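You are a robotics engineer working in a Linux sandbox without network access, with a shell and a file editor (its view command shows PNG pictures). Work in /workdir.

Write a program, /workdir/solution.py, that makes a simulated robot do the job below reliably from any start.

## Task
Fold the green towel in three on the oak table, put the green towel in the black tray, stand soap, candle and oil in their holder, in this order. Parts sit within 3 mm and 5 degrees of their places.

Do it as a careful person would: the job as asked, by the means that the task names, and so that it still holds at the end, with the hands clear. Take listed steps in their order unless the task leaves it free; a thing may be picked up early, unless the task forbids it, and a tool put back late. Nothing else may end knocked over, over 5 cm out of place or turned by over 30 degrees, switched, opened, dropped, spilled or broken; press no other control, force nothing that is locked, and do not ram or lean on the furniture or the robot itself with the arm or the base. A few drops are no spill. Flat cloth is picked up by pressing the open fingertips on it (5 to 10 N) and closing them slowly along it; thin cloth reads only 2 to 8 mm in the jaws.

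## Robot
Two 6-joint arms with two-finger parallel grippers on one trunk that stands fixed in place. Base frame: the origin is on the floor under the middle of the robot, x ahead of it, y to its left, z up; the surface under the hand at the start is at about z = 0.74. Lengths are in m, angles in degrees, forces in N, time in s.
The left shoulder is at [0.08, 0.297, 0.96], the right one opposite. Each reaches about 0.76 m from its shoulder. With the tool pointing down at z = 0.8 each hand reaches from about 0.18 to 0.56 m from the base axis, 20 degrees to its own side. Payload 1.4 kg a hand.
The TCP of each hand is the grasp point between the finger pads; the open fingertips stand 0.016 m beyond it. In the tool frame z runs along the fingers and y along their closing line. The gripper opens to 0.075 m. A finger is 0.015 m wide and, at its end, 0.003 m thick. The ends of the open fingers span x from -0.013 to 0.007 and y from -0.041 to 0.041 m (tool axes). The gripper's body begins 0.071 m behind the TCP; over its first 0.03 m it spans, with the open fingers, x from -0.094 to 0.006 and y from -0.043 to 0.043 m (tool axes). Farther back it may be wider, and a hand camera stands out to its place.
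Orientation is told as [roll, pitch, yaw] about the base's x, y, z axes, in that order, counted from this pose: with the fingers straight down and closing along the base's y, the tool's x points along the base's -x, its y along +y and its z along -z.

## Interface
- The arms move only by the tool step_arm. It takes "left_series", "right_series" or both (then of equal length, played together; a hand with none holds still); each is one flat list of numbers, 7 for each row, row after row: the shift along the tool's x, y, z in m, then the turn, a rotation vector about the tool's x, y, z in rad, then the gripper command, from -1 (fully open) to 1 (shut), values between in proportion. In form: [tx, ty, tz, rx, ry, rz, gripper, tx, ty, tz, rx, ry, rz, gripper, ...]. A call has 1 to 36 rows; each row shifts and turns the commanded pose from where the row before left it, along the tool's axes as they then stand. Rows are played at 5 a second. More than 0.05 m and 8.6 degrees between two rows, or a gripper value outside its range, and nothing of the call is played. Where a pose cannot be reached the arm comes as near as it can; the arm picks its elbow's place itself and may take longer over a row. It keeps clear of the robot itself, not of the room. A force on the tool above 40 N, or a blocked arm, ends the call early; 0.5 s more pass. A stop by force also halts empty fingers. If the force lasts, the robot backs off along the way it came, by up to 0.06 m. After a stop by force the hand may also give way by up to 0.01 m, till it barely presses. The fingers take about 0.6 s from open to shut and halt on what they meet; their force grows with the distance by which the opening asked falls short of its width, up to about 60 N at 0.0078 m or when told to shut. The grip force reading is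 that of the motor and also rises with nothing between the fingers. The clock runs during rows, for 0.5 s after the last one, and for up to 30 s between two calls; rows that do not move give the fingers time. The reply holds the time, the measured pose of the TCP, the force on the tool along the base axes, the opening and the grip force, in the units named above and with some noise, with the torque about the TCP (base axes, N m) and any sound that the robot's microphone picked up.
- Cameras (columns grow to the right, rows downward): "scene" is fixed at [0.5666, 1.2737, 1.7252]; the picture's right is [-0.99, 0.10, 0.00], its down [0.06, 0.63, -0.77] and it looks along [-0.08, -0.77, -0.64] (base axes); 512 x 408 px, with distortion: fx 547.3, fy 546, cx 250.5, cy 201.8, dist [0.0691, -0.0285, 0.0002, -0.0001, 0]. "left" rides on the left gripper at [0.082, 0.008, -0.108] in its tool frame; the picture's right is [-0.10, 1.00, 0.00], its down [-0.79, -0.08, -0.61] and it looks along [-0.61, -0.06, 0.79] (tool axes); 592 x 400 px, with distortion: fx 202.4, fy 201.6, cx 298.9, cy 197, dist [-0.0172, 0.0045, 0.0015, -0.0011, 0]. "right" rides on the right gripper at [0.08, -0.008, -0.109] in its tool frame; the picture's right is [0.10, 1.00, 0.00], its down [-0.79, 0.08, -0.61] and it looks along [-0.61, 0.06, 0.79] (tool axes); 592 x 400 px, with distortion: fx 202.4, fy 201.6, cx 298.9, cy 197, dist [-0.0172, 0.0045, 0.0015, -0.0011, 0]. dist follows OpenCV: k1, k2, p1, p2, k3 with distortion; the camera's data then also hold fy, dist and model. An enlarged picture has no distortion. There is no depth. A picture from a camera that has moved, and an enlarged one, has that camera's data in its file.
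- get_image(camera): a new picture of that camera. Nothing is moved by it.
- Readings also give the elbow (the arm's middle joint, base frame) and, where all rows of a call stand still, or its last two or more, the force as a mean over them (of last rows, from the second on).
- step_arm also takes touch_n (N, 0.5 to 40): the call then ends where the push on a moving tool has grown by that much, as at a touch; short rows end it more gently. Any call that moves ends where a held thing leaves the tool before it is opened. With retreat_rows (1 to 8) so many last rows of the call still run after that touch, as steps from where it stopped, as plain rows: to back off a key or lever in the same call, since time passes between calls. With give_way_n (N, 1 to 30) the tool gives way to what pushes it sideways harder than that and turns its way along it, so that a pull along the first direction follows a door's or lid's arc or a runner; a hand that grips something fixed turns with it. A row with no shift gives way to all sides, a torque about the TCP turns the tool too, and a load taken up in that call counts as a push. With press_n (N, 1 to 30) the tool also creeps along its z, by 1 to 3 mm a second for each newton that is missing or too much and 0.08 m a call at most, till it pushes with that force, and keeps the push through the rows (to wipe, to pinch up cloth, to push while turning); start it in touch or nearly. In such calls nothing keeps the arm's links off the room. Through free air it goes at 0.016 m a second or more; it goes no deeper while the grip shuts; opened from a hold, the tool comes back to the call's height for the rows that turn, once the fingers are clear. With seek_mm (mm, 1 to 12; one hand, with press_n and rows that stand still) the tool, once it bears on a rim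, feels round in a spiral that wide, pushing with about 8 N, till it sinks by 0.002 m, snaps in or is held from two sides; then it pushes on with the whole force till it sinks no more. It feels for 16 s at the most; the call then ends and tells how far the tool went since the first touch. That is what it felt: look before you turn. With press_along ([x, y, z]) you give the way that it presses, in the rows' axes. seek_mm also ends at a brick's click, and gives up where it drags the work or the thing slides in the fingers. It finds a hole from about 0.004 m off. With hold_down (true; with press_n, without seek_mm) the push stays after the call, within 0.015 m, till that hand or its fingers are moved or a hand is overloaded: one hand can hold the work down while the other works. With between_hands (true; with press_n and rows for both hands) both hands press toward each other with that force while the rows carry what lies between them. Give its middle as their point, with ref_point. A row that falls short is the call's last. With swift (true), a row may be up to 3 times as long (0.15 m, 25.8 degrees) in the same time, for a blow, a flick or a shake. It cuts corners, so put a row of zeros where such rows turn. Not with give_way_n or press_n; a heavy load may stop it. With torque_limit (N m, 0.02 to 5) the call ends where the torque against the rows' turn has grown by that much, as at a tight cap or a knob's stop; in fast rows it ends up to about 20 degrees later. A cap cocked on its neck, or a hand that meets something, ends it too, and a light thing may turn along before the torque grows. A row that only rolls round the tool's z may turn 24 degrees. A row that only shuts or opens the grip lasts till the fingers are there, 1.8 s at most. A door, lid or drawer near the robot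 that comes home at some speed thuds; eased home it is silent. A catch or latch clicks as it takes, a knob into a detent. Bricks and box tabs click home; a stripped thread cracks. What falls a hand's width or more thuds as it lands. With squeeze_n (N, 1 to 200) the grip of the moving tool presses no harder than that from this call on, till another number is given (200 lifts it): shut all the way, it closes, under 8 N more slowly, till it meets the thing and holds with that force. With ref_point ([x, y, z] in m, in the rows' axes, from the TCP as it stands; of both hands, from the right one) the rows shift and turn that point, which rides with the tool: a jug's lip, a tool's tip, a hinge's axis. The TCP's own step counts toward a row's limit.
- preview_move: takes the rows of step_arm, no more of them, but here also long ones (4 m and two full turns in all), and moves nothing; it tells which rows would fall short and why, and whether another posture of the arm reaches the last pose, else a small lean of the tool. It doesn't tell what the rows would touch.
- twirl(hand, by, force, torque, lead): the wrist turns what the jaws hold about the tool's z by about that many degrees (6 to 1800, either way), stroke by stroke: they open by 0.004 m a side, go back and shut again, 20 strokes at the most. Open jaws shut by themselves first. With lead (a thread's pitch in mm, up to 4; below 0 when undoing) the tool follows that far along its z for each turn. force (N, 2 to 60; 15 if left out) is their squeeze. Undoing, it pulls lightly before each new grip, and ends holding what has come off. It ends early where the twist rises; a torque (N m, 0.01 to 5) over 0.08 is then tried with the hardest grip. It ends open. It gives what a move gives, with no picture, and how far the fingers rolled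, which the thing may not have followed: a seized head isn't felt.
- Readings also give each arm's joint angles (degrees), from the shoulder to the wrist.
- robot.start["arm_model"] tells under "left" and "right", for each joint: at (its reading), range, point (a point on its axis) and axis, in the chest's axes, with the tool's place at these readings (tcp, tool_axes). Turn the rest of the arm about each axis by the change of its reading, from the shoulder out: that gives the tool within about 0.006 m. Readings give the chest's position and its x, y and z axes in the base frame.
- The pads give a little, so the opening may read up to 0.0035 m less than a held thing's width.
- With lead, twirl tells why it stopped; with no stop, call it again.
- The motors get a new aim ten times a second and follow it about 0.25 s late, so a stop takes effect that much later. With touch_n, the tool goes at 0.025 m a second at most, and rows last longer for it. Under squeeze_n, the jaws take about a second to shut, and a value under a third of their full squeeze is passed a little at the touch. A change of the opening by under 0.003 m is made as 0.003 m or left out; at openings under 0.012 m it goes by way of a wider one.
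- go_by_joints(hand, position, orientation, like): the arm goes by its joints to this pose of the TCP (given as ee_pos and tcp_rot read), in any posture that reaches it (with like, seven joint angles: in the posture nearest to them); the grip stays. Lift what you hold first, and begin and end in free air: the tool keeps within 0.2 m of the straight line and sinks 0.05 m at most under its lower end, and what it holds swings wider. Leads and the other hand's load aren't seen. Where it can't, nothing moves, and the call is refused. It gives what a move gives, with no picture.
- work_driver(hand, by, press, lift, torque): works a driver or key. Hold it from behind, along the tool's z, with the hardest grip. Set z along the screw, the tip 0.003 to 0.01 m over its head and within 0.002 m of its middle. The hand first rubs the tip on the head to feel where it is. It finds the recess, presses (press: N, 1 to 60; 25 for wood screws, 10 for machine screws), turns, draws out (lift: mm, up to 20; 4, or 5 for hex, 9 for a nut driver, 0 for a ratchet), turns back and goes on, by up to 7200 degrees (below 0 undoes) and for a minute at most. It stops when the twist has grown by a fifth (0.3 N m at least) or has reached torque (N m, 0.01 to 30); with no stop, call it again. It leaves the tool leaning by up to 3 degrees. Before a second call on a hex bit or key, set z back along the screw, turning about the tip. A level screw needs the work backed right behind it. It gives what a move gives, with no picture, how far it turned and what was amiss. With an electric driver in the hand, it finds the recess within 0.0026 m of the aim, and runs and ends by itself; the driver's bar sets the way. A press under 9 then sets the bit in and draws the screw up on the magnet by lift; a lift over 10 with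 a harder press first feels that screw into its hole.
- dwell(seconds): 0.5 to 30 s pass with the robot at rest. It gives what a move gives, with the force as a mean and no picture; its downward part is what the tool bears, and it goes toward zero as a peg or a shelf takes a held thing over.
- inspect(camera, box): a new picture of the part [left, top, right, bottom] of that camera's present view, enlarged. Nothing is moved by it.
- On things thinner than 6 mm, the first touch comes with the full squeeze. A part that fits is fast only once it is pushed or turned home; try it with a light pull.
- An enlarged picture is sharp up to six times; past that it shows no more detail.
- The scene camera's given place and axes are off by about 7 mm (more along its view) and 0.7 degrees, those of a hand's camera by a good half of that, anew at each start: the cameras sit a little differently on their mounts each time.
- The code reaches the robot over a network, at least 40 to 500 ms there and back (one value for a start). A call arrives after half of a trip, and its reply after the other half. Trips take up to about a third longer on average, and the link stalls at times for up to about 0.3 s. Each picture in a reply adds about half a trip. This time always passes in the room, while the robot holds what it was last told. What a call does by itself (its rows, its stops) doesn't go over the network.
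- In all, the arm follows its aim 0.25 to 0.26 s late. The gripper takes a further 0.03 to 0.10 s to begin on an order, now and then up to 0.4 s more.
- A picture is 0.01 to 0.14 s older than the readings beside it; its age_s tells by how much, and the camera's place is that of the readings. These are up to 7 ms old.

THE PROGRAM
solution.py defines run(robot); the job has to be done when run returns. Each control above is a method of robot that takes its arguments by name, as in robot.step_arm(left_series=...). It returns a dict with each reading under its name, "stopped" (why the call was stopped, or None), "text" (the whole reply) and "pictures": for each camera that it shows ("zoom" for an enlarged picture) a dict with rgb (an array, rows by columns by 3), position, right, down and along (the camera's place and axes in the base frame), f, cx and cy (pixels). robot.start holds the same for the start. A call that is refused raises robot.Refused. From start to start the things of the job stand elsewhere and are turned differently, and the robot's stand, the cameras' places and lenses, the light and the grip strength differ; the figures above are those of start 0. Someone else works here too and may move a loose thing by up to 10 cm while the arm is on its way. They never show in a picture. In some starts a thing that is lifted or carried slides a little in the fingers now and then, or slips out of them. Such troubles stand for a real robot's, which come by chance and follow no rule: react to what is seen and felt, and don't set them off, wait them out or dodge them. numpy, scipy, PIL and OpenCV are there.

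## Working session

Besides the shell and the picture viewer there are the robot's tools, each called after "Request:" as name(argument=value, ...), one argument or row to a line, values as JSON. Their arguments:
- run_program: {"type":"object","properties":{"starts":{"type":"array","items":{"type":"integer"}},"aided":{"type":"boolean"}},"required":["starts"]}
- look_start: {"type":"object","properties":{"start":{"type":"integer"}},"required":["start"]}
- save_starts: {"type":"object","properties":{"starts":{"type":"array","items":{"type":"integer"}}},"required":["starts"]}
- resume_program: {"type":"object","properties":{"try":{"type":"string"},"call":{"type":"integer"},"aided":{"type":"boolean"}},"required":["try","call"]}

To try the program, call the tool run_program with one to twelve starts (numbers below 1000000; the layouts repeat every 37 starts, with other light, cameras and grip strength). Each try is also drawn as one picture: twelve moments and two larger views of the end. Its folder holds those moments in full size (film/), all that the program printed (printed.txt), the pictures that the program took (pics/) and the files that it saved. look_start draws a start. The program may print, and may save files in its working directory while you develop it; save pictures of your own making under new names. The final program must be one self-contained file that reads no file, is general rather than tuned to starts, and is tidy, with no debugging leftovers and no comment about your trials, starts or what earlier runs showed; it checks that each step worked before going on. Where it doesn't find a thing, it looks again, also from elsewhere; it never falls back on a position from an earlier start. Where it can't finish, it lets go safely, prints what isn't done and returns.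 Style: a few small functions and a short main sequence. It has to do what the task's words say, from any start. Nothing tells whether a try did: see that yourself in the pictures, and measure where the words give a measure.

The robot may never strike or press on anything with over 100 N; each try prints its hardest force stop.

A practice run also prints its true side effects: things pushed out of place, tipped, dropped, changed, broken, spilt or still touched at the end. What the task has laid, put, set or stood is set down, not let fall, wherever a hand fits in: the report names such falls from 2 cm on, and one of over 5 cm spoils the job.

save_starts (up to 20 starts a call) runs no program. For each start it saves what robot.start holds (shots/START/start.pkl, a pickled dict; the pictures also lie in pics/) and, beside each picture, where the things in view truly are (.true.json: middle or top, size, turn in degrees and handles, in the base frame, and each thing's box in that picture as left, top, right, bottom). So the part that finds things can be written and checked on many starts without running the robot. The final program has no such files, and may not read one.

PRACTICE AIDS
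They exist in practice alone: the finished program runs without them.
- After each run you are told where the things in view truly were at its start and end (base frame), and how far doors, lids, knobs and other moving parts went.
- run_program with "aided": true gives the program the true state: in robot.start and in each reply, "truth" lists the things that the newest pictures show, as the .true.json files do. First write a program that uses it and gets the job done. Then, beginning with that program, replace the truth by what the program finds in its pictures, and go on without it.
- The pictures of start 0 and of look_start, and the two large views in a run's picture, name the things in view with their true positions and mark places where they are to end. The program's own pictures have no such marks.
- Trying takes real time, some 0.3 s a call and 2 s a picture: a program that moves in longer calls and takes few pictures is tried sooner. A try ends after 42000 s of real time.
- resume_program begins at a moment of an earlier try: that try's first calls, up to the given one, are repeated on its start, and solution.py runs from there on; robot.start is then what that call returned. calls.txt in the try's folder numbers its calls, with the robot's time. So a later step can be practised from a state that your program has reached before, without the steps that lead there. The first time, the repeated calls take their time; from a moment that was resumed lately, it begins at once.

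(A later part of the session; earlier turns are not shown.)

```bash
cd /workdir; sed -n 520,1000p solution.py
```

```text
    marks = np.r_[0, np.cumsum(lengths)]
    places = np.interp(np.linspace(0, marks[-1], int(marks[-1]) + 2)[1:], marks, np.arange(len(marks)))
    rows, last = {arm: [] for arm in paths}, {arm: arm.read for arm in paths}
    for place in np.r_[places, [places[-1]] * rest]:
        i = min(int(place), len(lengths) - 1)
        now = {arm: arm.within_range(arm.off_wall(blend(poses[i], poses[i + 1], place - i))) for arm, poses in stations.items()}
        parts = 1 + int(max(max(norm((T - last[arm])[:3, 3]) / 0.049, norm(turn_between(T, last[arm])) / 0.148) for arm, T in now.items()))
        for arm, T in now.items():
            rows[arm] += [(blend(last[arm], T, (part + 1) / parts), arm.opening) for part in range(parts)]
        last = now
    return rows


def move(paths, step=0.04, rest=0):
    """Take one arm, or both in step, through lists of true poses, by rows no longer than step."""
    for _ in range(2):
        stopped = play(rows_along(paths, step, rest))
        if stopped:
            raise Failed("a move was stopped: " + stopped)
        paths = {arm: path[-1:] for arm, path in paths.items()}
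        short = max(norm((arm.T - path[0])[:3, 3]) for arm, path in paths.items())
        if not 0.03 < short < 0.09:
            break
    if short > 0.03:
        raise Failed("a hand did not get where it was sent")


def settle(arm, T, within=0.001):
    """Go straight to a nearby pose, and make up for what the soft joints fall short by, unless something is in the way."""
    gaps = [np.inf]
    for _ in range(4):
        move({arm: [T]}, step=0.02, rest=1)
        gaps.append(norm((arm.T - T)[:3, 3]))
        if not within < gaps[-1] < max(0.7 * gaps[-2], 0.003):
            return


def set_jaws(arms, opening, rows=4, **options):
    return play({arm: [(arm.read, value) for value in np.linspace(min(arm.width, WIDEST), opening, rows + 1)[1:]]
                 for arm in arms}, **options)


def press(arms, force, openings, wiggle=0.0):
    """Let hands sink straight down till they bear on something with a force, while the jaws take some openings."""
    rows = {arm: [(shifted(arm.read, wiggle * (i < 9) * heading(1.4 * i)) @ pose([0.0006 * (i % 2 == 0), 0, 0]), value)
                  for i, value in enumerate(openings)] for arm in arms}
    return play(rows, press_n=force, press_along=[float(v) for v in -unit(sum(arm.T[2, :3] for arm in arms))])


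# ---------------------------------------------------------------- rigid things

HOLDER_SIZE, PLATE = (0.128, 0.109), 0.015
ITEMS = ("soap", "candle", "oil")
SEATS = {"soap": (0.0, 0.0354), "candle": (-0.0282, -0.0208), "oil": (0.033, -0.0206)}
RIMS = {"soap": ((0.0655, 0.0235), 0.0, 0.011), "candle": ((0, 0), 0.0257, 0.011), "oil": ((0, 0), 0.019, 0.014)}
LEAST_MATCH = {"tray": 0.5, "holder": 0.68, "soap": 0.56, "candle": 0.66, "oil": 0.5}


class Thing:
    """A rigid thing: the corners of its convex shape, the pose of the middle of its foot, and what stands in it where."""

    def __init__(self, name, shape, size):
        self.name, self.shape, self.size = name, np.vstack(shape), size
        self.T, self.load = None, {}

    @property
    def middle(self):
        return apply(self.T, self.size[2] / 2 * UP)

    @property
    def points(self):
        return apply(self.T, self.shape)

    @cached_property
    def own_skin(self):
        loop = self.shape[cv2.convexHull(self.shape[:, :2].astype(np.float32), returnPoints=False)[:, 0]] * [1, 1, 0]
        points = along_loop(loop, 0.008)[0]
        walls = [points + z * UP for z in np.arange(self.size[2], 0, -0.015)]
        return np.vstack(walls if self.name == "tray" else walls + [points / 2 + self.size[2] * UP])

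    @property
    def skin(self):
        """Points all over its surface."""
        return apply(self.T, self.own_skin)

    def outline(self, view, T=None):
        """The corners of the shape that form its outline in a view."""
        pixels = view.pixels(apply(self.T if T is None else T, self.shape)).astype(np.float32)
        return self.shape[cv2.convexHull(pixels, returnPoints=False)[:, 0]]

    def blot(self, view, T=None):
        """Centre and area of its outline in a view."""
        return hull_middle(view.pixels(apply(self.T if T is None else T, self.shape)))


def rounded(size, radius, z):
    corners = ring(radius, z, count=20) @ turn(np.pi / 20 * UP).T
    return corners + np.sign(corners) * [size[0] / 2 - radius, size[1] / 2 - radius, 0]


def box(size, edge):
    inner = np.array(size[:2]) - 2 * edge
    return [rectangle(inner, 0), rectangle(inner, size[2])] + [
        rectangle(inner + grown, z) for z in (edge, size[2] - edge) for grown in ((2 * edge, 0), (0, 2 * edge))]


def new_things():
    return {thing.name: thing for thing in (
        Thing("table", [rectangle(TABLE_SIZE)], TABLE_SIZE + (0.0,)),
        Thing("tray", [rounded(TRAY_SIZE, 0.012, z) for z in (0.002, 0.018)], TRAY_SIZE + (0.022,)),
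        Thing("holder", [rectangle(HOLDER_SIZE, PLATE)], HOLDER_SIZE + (0.03,)),
        Thing("soap", box((0.0595, 0.0178, 0.06), 0.002), (0.06, 0.018, 0.06)),
        Thing("candle", [ring(0.0227, 0.001), ring(0.0227, 0.053), ring(0.021, 0.055)], (0.046, 0.046, 0.055)),
        Thing("oil", [ring(0.0165, 0), ring(0.0165, 0.058), ring(0.011, 0.084)], (0.033, 0.033, 0.084)))}


def edge_matches(thing, view, reach):
    """Points on the part of a thing's outline that shows, and the picture's edge near each: pixel, normal, strength."""
    points, ways = along_loop(thing.outline(view), max(thing.size) / 25)
    pixels = view.pixels(apply(thing.T, points))
    ahead = view.pixels(apply(thing.T, points + 1e-3 * ways)) - pixels
    normals = np.column_stack([ahead[:, 1], -ahead[:, 0]]) / (np.linalg.norm(ahead, axis=1, keepdims=True) + 1e-9)
    span = np.clip(reach * view.scale(thing.middle), 2, 60)
    offsets = np.arange(-span - 1, span + 1.01, 0.5)
    lines = pixels[:, None] + offsets[:, None] * normals[:, None]
    values = np.where(view.shows(lines, 1), sample(view.contrast(thing.name), lines), np.nan)
    drop = np.nan_to_num(values[:, :-4] - values[:, 4:])
    best = np.argmax(drop * (1 - 0.5 * (offsets[2:-2] / span) ** 2), axis=1)
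    peak = np.maximum(drop, 0) ** 2 * (np.abs(np.arange(drop.shape[1]) - best[:, None]) <= 3)
    found = pixels + normals * ((peak @ offsets[2:-2]) / (peak.sum(1) + 1e-12))[:, None]
    strength, shown = np.clip(drop[np.arange(len(best)), best] / 0.06, 0, 1), np.isfinite(values).all(1)
    return points[shown], found[shown], normals[shown], strength[shown]


def refine(thing, views, reaches, leeway=(0.05, 0.05, 0, 0, 0, 0.5)):
    """Fit a thing's pose to the edges in some views, within a leeway; returns how much of its outline matches."""
    def gaps(x):
        T = frame @ motion(x * leeway) @ start
        return np.concatenate([((view.pixels(apply(T, points)) - found) * normals).sum(1) / max(reach * scale / 4, 0.5)
                               for view, scale, (points, found, normals, _) in zip(views, scales, matches)])

    frame, scales = pose(thing.middle), [view.scale(thing.middle) for view in views]
    start, x = inverse(frame) @ thing.T, np.zeros(6)
    for reach in reaches:
        matches = [edge_matches(thing, view, reach) for view in views]
        strength = np.concatenate([match[3] for match in matches])
        x = optimize.least_squares(lambda x: np.r_[gaps(x) * strength, x], x, loss="cauchy", max_nfev=12).x
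        thing.T = frame @ motion(x * leeway) @ start
    return float(((np.abs(gaps(x)) < 2) * strength).sum() / max(len(strength), 15))


def best_rectangle(view, thing, filling, yaws, step, allowed=None):
    """Score and pose of the rectangle with the clearest edges, among those that a mask fills well."""
    image, best = view.contrast(thing.name), (-np.inf, None)
    a, b = (round(side / 2 / step) for side in thing.size[:2])
    for yaw in yaws:
        grid = plan_grid(upright([0.5, -0.1, TABLE + thing.shape[:, 2].max()], yaw), 0.8 + a * step, step)
        pixels = view.pixels(grid)
        values = np.where(view.shows(pixels), sample(image, pixels), np.nan)
        score = cv2.blur(sample(filling, pixels), (2 * a + 1, 2 * b + 1))
        for axis, half, length in ((1, a, (1, 2 * b + 1)), (0, b, (2 * a + 1, 1))):
            rise = np.nan_to_num(np.roll(values, -1, axis) - np.roll(values, 1, axis))
            rise = cv2.blur(np.clip(rise / 0.12, -1, 1), length)
            score += (np.roll(rise, half, axis) - np.roll(rise, -half, axis)) / 4
        if allowed is not None:
            score[~allowed(grid)] = -np.inf
        cell = np.unravel_index(np.argmax(score), score.shape)
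        best = max(best, (score[cell], upright(at(grid[cell], TABLE), yaw)), key=lambda entry: entry[0])
    return best


def holder_patterns(holder, T, view, points):
    """How pale points level with the holder's top look in a view, with dull and with glinting rims; NaN: not known."""
    def gaps_along_sight(centre, size, height):
        return np.array([outside(pose([*centre, 0]), size, local + (eye - local) * z / (eye[2] - PLATE))
                         for z in np.linspace(0, height, 6)])

    local, eye = apply(inverse(T), points), apply(inverse(T), view.T[:3, 3])
    gaps = gaps_along_sight((0, 0), HOLDER_SIZE, -PLATE)
    patterns = np.float32([np.where(gaps[0] < 0, 1, np.where(np.abs(gaps.min(0) - 0.007) < 0.007, 0.3, np.nan))] * 2)
    for name, (size, radius, height) in RIMS.items():
        gaps = gaps_along_sight(SEATS[name], size, height) - radius
        patterns[:, (gaps.min(0) < 0.001) & (gaps.max(0) > -0.001)] = 0
        patterns[1, np.abs(gaps[-1]) < 0.0015] = 1.7
    for item in holder.load:
        size, radius, _ = RIMS[item.name]
        patterns[:, gaps_along_sight(SEATS[item.name], size, item.size[2]).min(0) < radius + 0.001] = np.nan
    return patterns


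def spot_holder(holder, view, table):
    """Set the holder's pose from the best match of its pattern on the table; returns whether there is one."""
    middle = np.clip(view.on_plane(view.size / 2, TABLE + PLATE), [0.3, -0.5, 0], [0.8, 0.5, 1])
    grid, tile = (plan_grid(pose(at(middle, TABLE + PLATE)), half, 0.004) for half in (0.9, 0.1))
    pixels, places = view.pixels(grid), plan_grid(pose(at(middle, TABLE)), 0.8, 0.004).reshape(-1, 3)
    image = np.where(view.shows(pixels), sample(view.contrast("stone"), pixels), np.nan)
    image = np.float32(np.nan_to_num(image, nan=0.5) + 0.04 * (np.indices(image.shape).sum(0) % 2))
    on_table, best = outside(table.T, TABLE_SIZE, places) < -0.04, 0.35
    for yaw in rad(range(0, 360, 8)) if holder.T is None else azimuth(holder.T[:3, 0]) + rad(range(-48, 49, 8)):
        for pattern in holder_patterns(holder, upright(at(middle, TABLE), yaw), view, tile):
            score = on_table * cv2.matchTemplate(image, np.nan_to_num(pattern), cv2.TM_CCOEFF_NORMED,
                                                 mask=np.uint8(np.isfinite(pattern))).ravel()
            if score.max() > best:
                best, holder.T = score.max(), upright(places[score.argmax()], yaw)
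    return best > 0.35


def fit_holder(holder, view, leeway):
    """Fit the holder's pattern to a view, within a leeway for x, y, z and yaw; returns how alike they are."""
    def moved(x):
        return start @ upright((x * leeway)[:3], x[3] * leeway[3])

    def likeness(x):
        pixels = view.pixels(apply(moved(x), points))
        values = np.vstack([sample(image, pixels), patterns])
        known = view.shows(pixels) & np.isfinite(values).all(0)
        return np.nan_to_num(np.corrcoef(values[:, known])[0, 1:]).max() if known.sum() > 500 else 0

    def cost(x):
        return 0.002 * x @ x - likeness(x)

    random, image, start, x = np.random.default_rng(0), view.contrast("stone"), holder.T, np.zeros(4)
    points = random.uniform([-0.08, -0.07, PLATE], [0.08, 0.07, PLATE], (5000, 3))
    for spread in (1, 0.3):
        patterns = holder_patterns(holder, holder.T, view, apply(holder.T, points))
        guesses = sorted([x, *(x + spread * random.normal(size=(150, 4)))], key=cost)[:5]
        x = optimize.minimize(cost, x, method="Nelder-Mead", options={"initial_simplex": guesses, "maxfev": 150}).x
        holder.T = moved(x)
    return likeness(x)


def overlap(a, b):
    return (a & b).sum() / max((a | b).sum(), 1)


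def spot_item(item, view, table):
    """Set an item's pose from the best patch of its colour on the table; returns whether there is one."""
    mask = view.mask(item.name) & ~view.hidden
    for pixels in blobs(mask, 4):
        middle = view.on_plane(pixels.mean(0), TABLE + item.size[2] / 2)
        area = len(pixels) / view.scale(middle) ** 2
        if outside(table.T, TABLE_SIZE, middle) < 0 and (0.00003 if item.name == "oil" else 0.0005) < area < 0.008:
            item.T = max((upright(at(middle, TABLE), yaw) for yaw in rad(range(0, 180 if item.name == "soap" else 1, 10))),
                         key=lambda T: overlap(view.cover(apply(T, item.shape)), mask))
            return True
    return False


def lying(item, place, yaw):
    """The pose in which an item lies on the table with its middle at a place and its top toward an azimuth."""
    return upright(at(place, TABLE), yaw + np.pi / 2) @ pose([0, item.size[2] / 2, item.size[1] / 2], turn([np.pi / 2, 0, 0]))


def stands(item):
    return item.T[2, 2] > 0.999 and abs(item.T[2, 3] - TABLE) < 0.001


def top_shows(item, view):
    """How much of the place where an item's top should be has its colour in a view."""
    top = item.shape[item.shape[:, 2] > item.size[2] - 0.003]
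    where = view.cover(apply(item.T, np.vstack([top, top - 0.015 * UP]))) & ~view.hidden
    colour = view.mask("black") & ~view.mask("oil") if item.name == "oil" else view.mask(item.name)
    return colour[where].sum() / max(where.sum(), 50)


def wick_shows(candle, view):
    """Up to one if a view shows the candle's wick where it should be, down to minus one if it does not, zero if it cannot."""
    wick, red = apply(candle.T, [[0, 0, 0.058], [0, 0, 0.062]]), np.uint8(np.clip(5 + 200 * view.smooth[0], 0, 255))
    width = 0.003 * view.scale(wick[0])
    where = view.cover(wick, width)
    if unit(view.T[:3, 3] - wick[0]) @ candle.T[:3, 2] < -0.1 or view.hidden[where].any():
        return 0
    mark = np.abs(red / cv2.medianBlur(red, 2 * int(width) + 3) - 1)[where].max(initial=0)
    return np.clip((mark - 0.1) / 0.07, -1, 1)


def fit_fallen(item, views, way):
    """Fit an item that may stand, have fallen over, most likely along some way, or lean on something."""
    middle, fits = item.middle, []
    poses = [upright(at(middle, TABLE), yaw) for yaw in rad(range(0, 180 if item.name == "soap" else 1, 30))]
    for item.T in poses + [lying(item, middle, yaw) for yaw in rad(range(0, 360, 30))]:
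        for free in (0, 1):
            share = refine(item, views, (0.03, 0.015, 0.008, 0.005), (0.05, 0.05, 0.02 * free, 0.5 * free, 0.5 * free, 0.5))
            share += sum(0.06 * wick_shows(item, view) for view in views if item.name == "candle")
            fits.append((share - 0.12 * free + 0.3 * top_shows(item, views[0]) + 0.05 * item.T[:3, 2] @ (way + UP), item.T))
    item.T = max(fits, key=lambda entry: entry[0])[1]
    return max(fit[0] for fit in fits)


def spot_tray(tray, view, table):
    """Set the tray's pose from its dark rectangle on the table; returns whether it shows."""
    score, T = best_rectangle(view, tray, view.mask("black") * 0.6, rad(np.arange(-90, 90, 6)), 0.01,
                              lambda grid: outside(table.T, TABLE_SIZE, grid) < -0.04)
    if score > 0.55:
        tray.T = T
    return score > 0.55


def sharpen(thing, view):
    """Fit a thing that is roughly known to a close view; returns how well it matches, at best one."""
    if thing.name == "holder":
        return fit_holder(thing, view, (0.006, 0.006, 0, 0.08))
    return refine(thing, [view], (0.04, 0.02, 0.012) if thing.name == "tray" else (0.03, 0.015, 0.007, 0.003))


# ---------------------------------------------------------------- calibration

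FINGERTIPS = np.array([[0.004, -0.0397, TIP], [0.004, 0.0397, TIP]])


def colour_blot(thing, view):
    """Middle of the patch of a thing's colour near where it is expected, if that shows whole; else None."""
    expected, area = thing.blot(view)
    spoilt = ndimage.binary_dilation(view.hidden, border_value=1)
    for pixels in blobs(view.mask(thing.name), max(0.5 * area, 25)):
        middle, size = hull_middle(pixels)
        if norm(middle - expected) < 0.05 * view.scale(thing.middle) + 0.12 * view.f[0] and 0.6 < size / area < 1.4:
            return None if spoilt[tuple(pixels.astype(int).T[::-1])].any() else middle
    return None


def adjust(views, things, errors_in, trust=1.0):
    """Fit the calibration of the views' cameras and the things' places so that errors_in(view) gets small."""
    sources = list(dict.fromkeys(view.source for view in views))
    places = [thing.T for thing in things]
    leeway = np.concatenate([source.leeway for source in sources] + [[0.03, 0.03, 0.2]] * len(things))

    def errors(x, chosen=views):
        values = x * leeway
        for source in sources:
            source.errors, values = np.split(values, [len(source.leeway)])
        for thing, T, (dx, dy, yaw) in zip(things, places, values.reshape(-1, 3)):
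            thing.T = T @ upright([dx, dy, 0], yaw)
        for view in chosen:
            view.T = view.source.camera_pose(view)
        return np.concatenate([errors_in(view) for view in chosen])

    x = np.concatenate([source.errors / source.leeway for source in sources] + [np.zeros(3 * len(things))])
    for softness in (8, 3, 1, 1):
        now = errors(x)
        slopes = np.column_stack([(errors(x + 0.01 * step) - now) / 0.01 for step in np.eye(len(x))])
        change = np.zeros(len(x))
        for _ in range(6):
            weighed = trust * slopes.T / (1 + ((now + slopes @ change) / softness) ** 2)
            change = np.linalg.solve(weighed @ slopes + np.eye(len(x)), -weighed @ now - x)
        x += change
    return errors(x)


def fingertip_pixels(views):
    """Where the two open fingertips show in a hand's camera: the ends of what stays dark in all its views."""
    found = []
    for expected in views[0].pixels(apply(views[0].hand, FINGERTIPS)):
        window = expected + np.stack(np.meshgrid(*[np.arange(-16, 16.1, 0.25)] * 2), -1)
        light = np.percentile([sample(view.rgb[..., 0], window) for view in views], 80, axis=0)
        finger = blobs(light <= np.percentile(light, [5, 70]).mean(), 1)[0]
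        found.append(expected - 16 + finger[finger[:, 1] < finger[:, 1].min() + 6].mean(0) / 4)
    return np.array(found)


def calibrate(sightings, tours, things):
    """Calibrate arms and cameras from views of resting things: by patches of colour first, then by edges."""
    marks, views = [things["soap"], things["candle"]], list(chain(sightings.values(), *tours))
    blots = {view: [(thing, colour_blot(thing, view)) for thing in marks] for view in views}
    tips = {tour[0]: fingertip_pixels(tour) for tour in tours}

    def tip_errors(view):
        return (view.pixels(apply(view.source.hand_pose(view), FINGERTIPS)) - tips[view]).ravel() if view in tips else []

    def blot_errors(view):
        return np.r_[tip_errors(view), np.ravel([(thing.blot(view)[0] - middle) / (0.003 * view.f[0])
                                                 for thing, middle in blots[view] if middle is not None])]

    def edge_errors(view):
        return np.concatenate([np.tile(tip_errors(view), 10)] + [
            ((view.pixels(apply(thing.T, points)) - found) * normals).sum(1)[strength > 0.9]
            / (0.002 * view.f[0] + 0.1 * reach * view.scale(thing.middle))
            for thing, points, found, normals, strength in matches[view]])

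    flat = {thing: view.pixels(thing.T[:3, 3]) for thing, view in sightings.items()}
    adjust(views, marks, blot_errors)
    for reach, newcomer in ((0.03, things["tray"]), (0.012, None), (0.009, things["holder"]), (0.005, None)):
        if newcomer:
            newcomer.T = pose(sightings[newcomer].on_plane(flat[newcomer]), newcomer.T[:3, :3])
            marks.append(newcomer)
        matches = {view: [(thing, *edge_matches(thing, view, reach)) for thing in marks] for view in views}
        errors = adjust(views, marks, edge_errors, trust=0.1)
    return float(np.median(np.abs(errors)))


def in_clear_view(arm, T, points):
    """Which points the hand's camera would see beyond the fingers in a tool pose."""
    local = apply(inverse(T @ arm.mount), points)
    x, y = (local[:, :2] / np.maximum(local[:, 2:], 1e-3)).T
    return (np.abs(x) < 1.25) & (y > -0.85) & (y < -0.2 + 0.45 * np.maximum(np.abs(x) - 0.3, 0))


def looking_at(point, place, yaw):
    """The tool pose at a place from which the hand's camera has a point in its clear view."""
    axes = tool(yaw)
    for _ in range(3):
        now, wanted = axes @ unit([-0.2, 0, 1]), unit(point - place - axes @ CAMERA_PLACE)
        axes = turn(np.cross(now, wanted)) @ axes
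    return pose(place, axes)


def roomy(arm, T, table):
    """Whether a hand that looks about in this pose keeps well away from all things, the robot and the wall."""
    hand = arm.balls(T)[10:]
    return (arm.reaches(T) and (hand[:, 2] - hand[:, 3]).min() > 0.87 and arm.side * T[1, 3] > -0.15
            and apply(inverse(table.T), hand[:, :3])[:, 0].max() < 0.26)


def tour_poses(arm, things, count=10):
    """Widely differing poses over the table from which the hand's camera sees many of the marks."""
    random, choices = np.random.default_rng(0), []
    marks = np.array([things[name].middle for name in ("soap", "candle", "holder", "tray")])
    for _ in range(2500):
        place = random.uniform([0.22, -0.15, 0.91], [0.62, 0.5, 1.12]) * [1, arm.side, 1]
        T = looking_at(random.dirichlet([0.7] * 4) @ marks, place, arm.bearing(place) + random.uniform(-1.9, 1.9))
        seen = in_clear_view(arm, T, marks)
        if T[2, 2] < -0.4 and seen[:2].any() and roomy(arm, T, things["table"]):
            choices.append((min(seen.sum(), 3), joints_for(arm.shoulder, T)[0]))
    if len(choices) < count:
        raise Failed(f"the {arm.name} hand's camera cannot see enough of the things")
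    choices = [q for _, q in sorted(choices, key=lambda entry: -entry[0])[:max(100, len(choices) // 2)]]
    scaled = np.array(choices) * [1.5, 1, 1, 1, 1.5, 0.7]
    chosen, order = [0], [joints_for(arm.shoulder, arm.T)[0]]
    while len(chosen) < count:
        chosen.append(int(np.linalg.norm(scaled[:, None] - scaled[chosen], axis=-1).min(1).argmax()))
    while chosen:
        order.append(choices[chosen.pop(int(np.argmin([np.abs(choices[i] - order[-1]).max() for i in chosen])))])
    return [pose_for(arm.shoulder, q) for q in order[1:]]


# ---------------------------------------------------------------- the work place

CLEAR = TABLE + 0.13
TRUNK = rectangle(2 * DECK, DECK[2] - 0.01), np.vstack([ring(0.04, DECK[2]), ring(0.04, 1.45)])


class Cell:
    """The robot and what it knows of the things on the table."""

    def __init__(self, robot):
        self.robot = robot
        self.left, self.right = self.arms = Arm(robot, "left"), Arm(robot, "right")
        self.left.other, self.right.other = self.right, self.left
        self.scene = SceneCamera(robot)
        self.things, self.lane, self.heap = new_things(), None, np.zeros((0, 3))
        self.folded, self.homes = False, {}
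        self.items = [self.things[name] for name in ITEMS]
        self.table, self.tray, self.holder = (self.things[name] for name in ("table", "tray", "holder"))
        self.seated = self.holder.load

    def obstacles(self, *left_out):
        return np.vstack([thing.skin for thing in self.things.values() if thing not in left_out + (self.table,)])


def way_to(arm, T):
    """Poses that lead up from the table, across above all things, and down to a pose."""
    start = arm.raised(arm.T, CLEAR)
    return [start] + [arm.eased(arm.raised(station, CLEAR)) for station in arm.arc(arm.raised(T, CLEAR), start)] + [T]


def travel(goals, rest=0):
    move({arm: way_to(arm, T) for arm, T in goals.items()}, step=0.045, rest=rest)


def park(*arms):
    """Take arms out of the way, first apart if they stand close together."""
    if len(arms) == 2 and gap_between({arm: arm.T for arm in arms}) < 0.03:
        move({arm: [shifted(arm.T, [0, 0.035 * arm.side, 0.005])] for arm in arms})
    goals = {arm: arm.parked() for arm in arms if norm(arm.T[:3, 3] - arm.parked()[:3, 3]) > 0.03}
    if goals:
        travel(goals)


def look_down(arm, point, height=0.32):
    """Take a hand over a point of the table, or as near to that as it can, and look at the point."""
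    toward = arm.bearing(point)
```

View /workdir/runs/061_start2000/film.png

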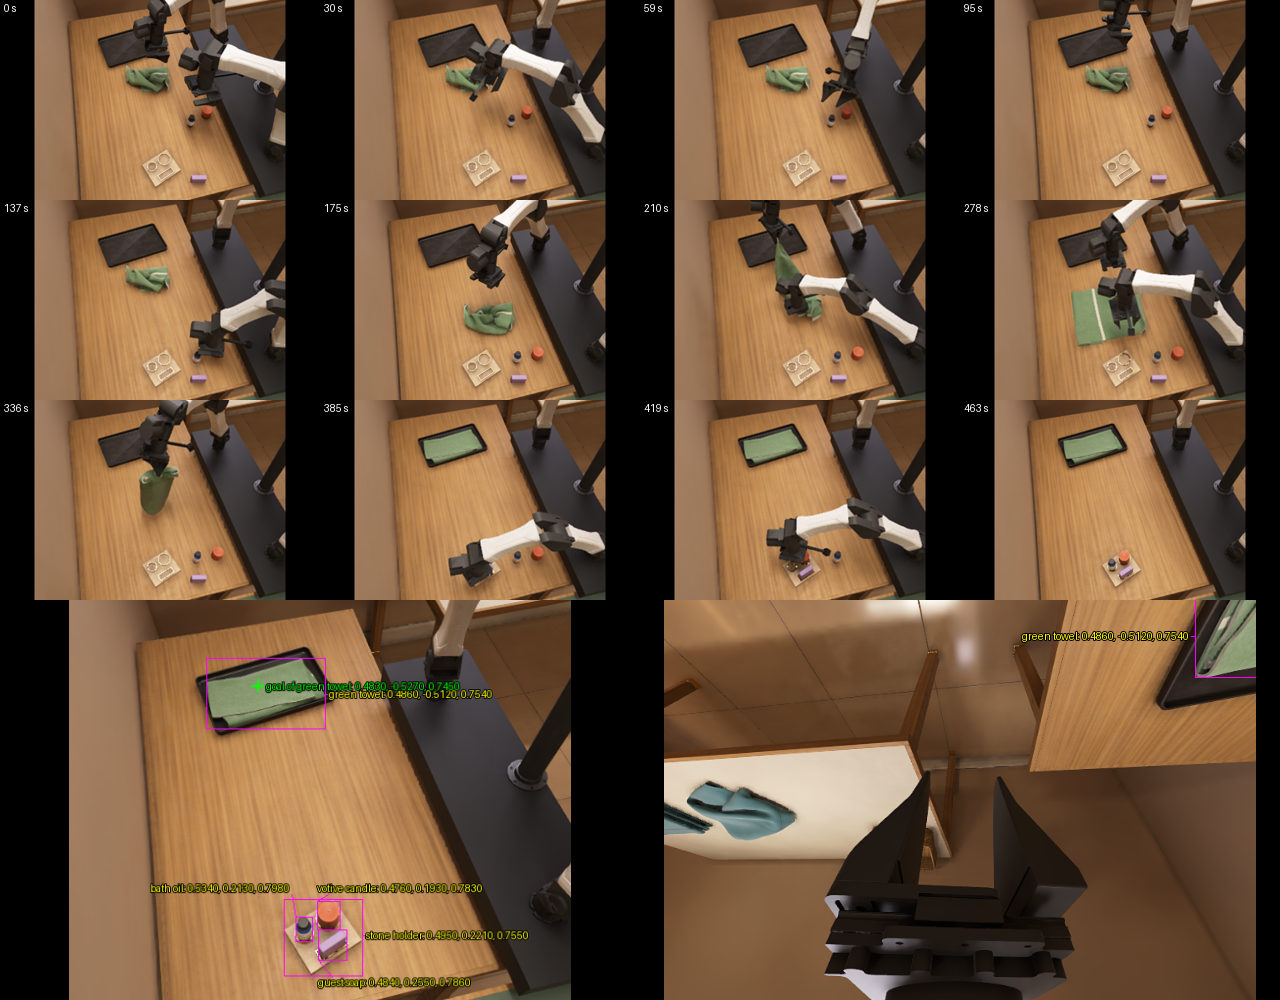

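```bash
cd /workdir; cat > dev/ends.py <<'EOF'
import sys, glob
from PIL import Image, ImageDraw
run = sys.argv[1]
dirs = sorted(glob.glob(f'runs/{run}_start*'), key=lambda d:int(d.split('start')[1]))
W,H=502,400
cols=4
rows=(len(dirs)+cols-1)//cols
out=Image.new('RGB',(cols*420,rows*H))
for i,d in enumerate(dirs):
    im=Image.open(sorted(glob.glob(d+'/film/11_*.png'))[0]).convert('RGB')
    im=im.resize((W,H)).crop((30,0,450,H))
    ImageDraw.Draw(im).text((4,4),d.split('start')[1],fill='white')
    out.paste(im,((i%cols)*420,(i//cols)*H))
out.save('tmp/a.png')
EOF
python dev/ends.py 061; python -c "
from PIL import Image
print(Image.open('runs/061_start2000/film/11_463s.png').size)"; for s in runs/061_*; do echo == $s; cat $s/printed.txt; done
```

```text
(640, 400)
== runs/061_start2000
== runs/061_start2001
== runs/061_start2002
== runs/061_start2003
Trouble: the soap has slid in the fingers
Trouble: a move was stopped: stopped in row 4 (left hand): the held thing left the tool; the commanded pose is now the measured one
Trouble: the soap has slid in the fingers
Trouble: the candle is not where it was
== runs/061_start2004
== runs/061_start2005
== runs/061_start2006
Trouble: the oil has slid in the fingers
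Trouble: a move was stopped: stopped in row 14 (left hand): the force on the tool passed its limit at 40 N (the readings are from after the stop); the commanded pose is now the measured one
== runs/061_start2007
== runs/061_start2008
Trouble: the candle is not where it was
== runs/061_start2009
Trouble: the towel does not lie open
== runs/061_start2010
Trouble: a move was stopped: stopped in row 4 (left hand): the held thing left the tool; the commanded pose is now the measured one
Trouble: the soap has slid in the fingers
Trouble: the candle has slid in the fingers
Trouble: the candle has slid in the fingers
Trouble: the candle has slid in the fingers
== runs/061_start2011
Trouble: the candle is not where it was
Trouble: the oil has slid in the fingers
```

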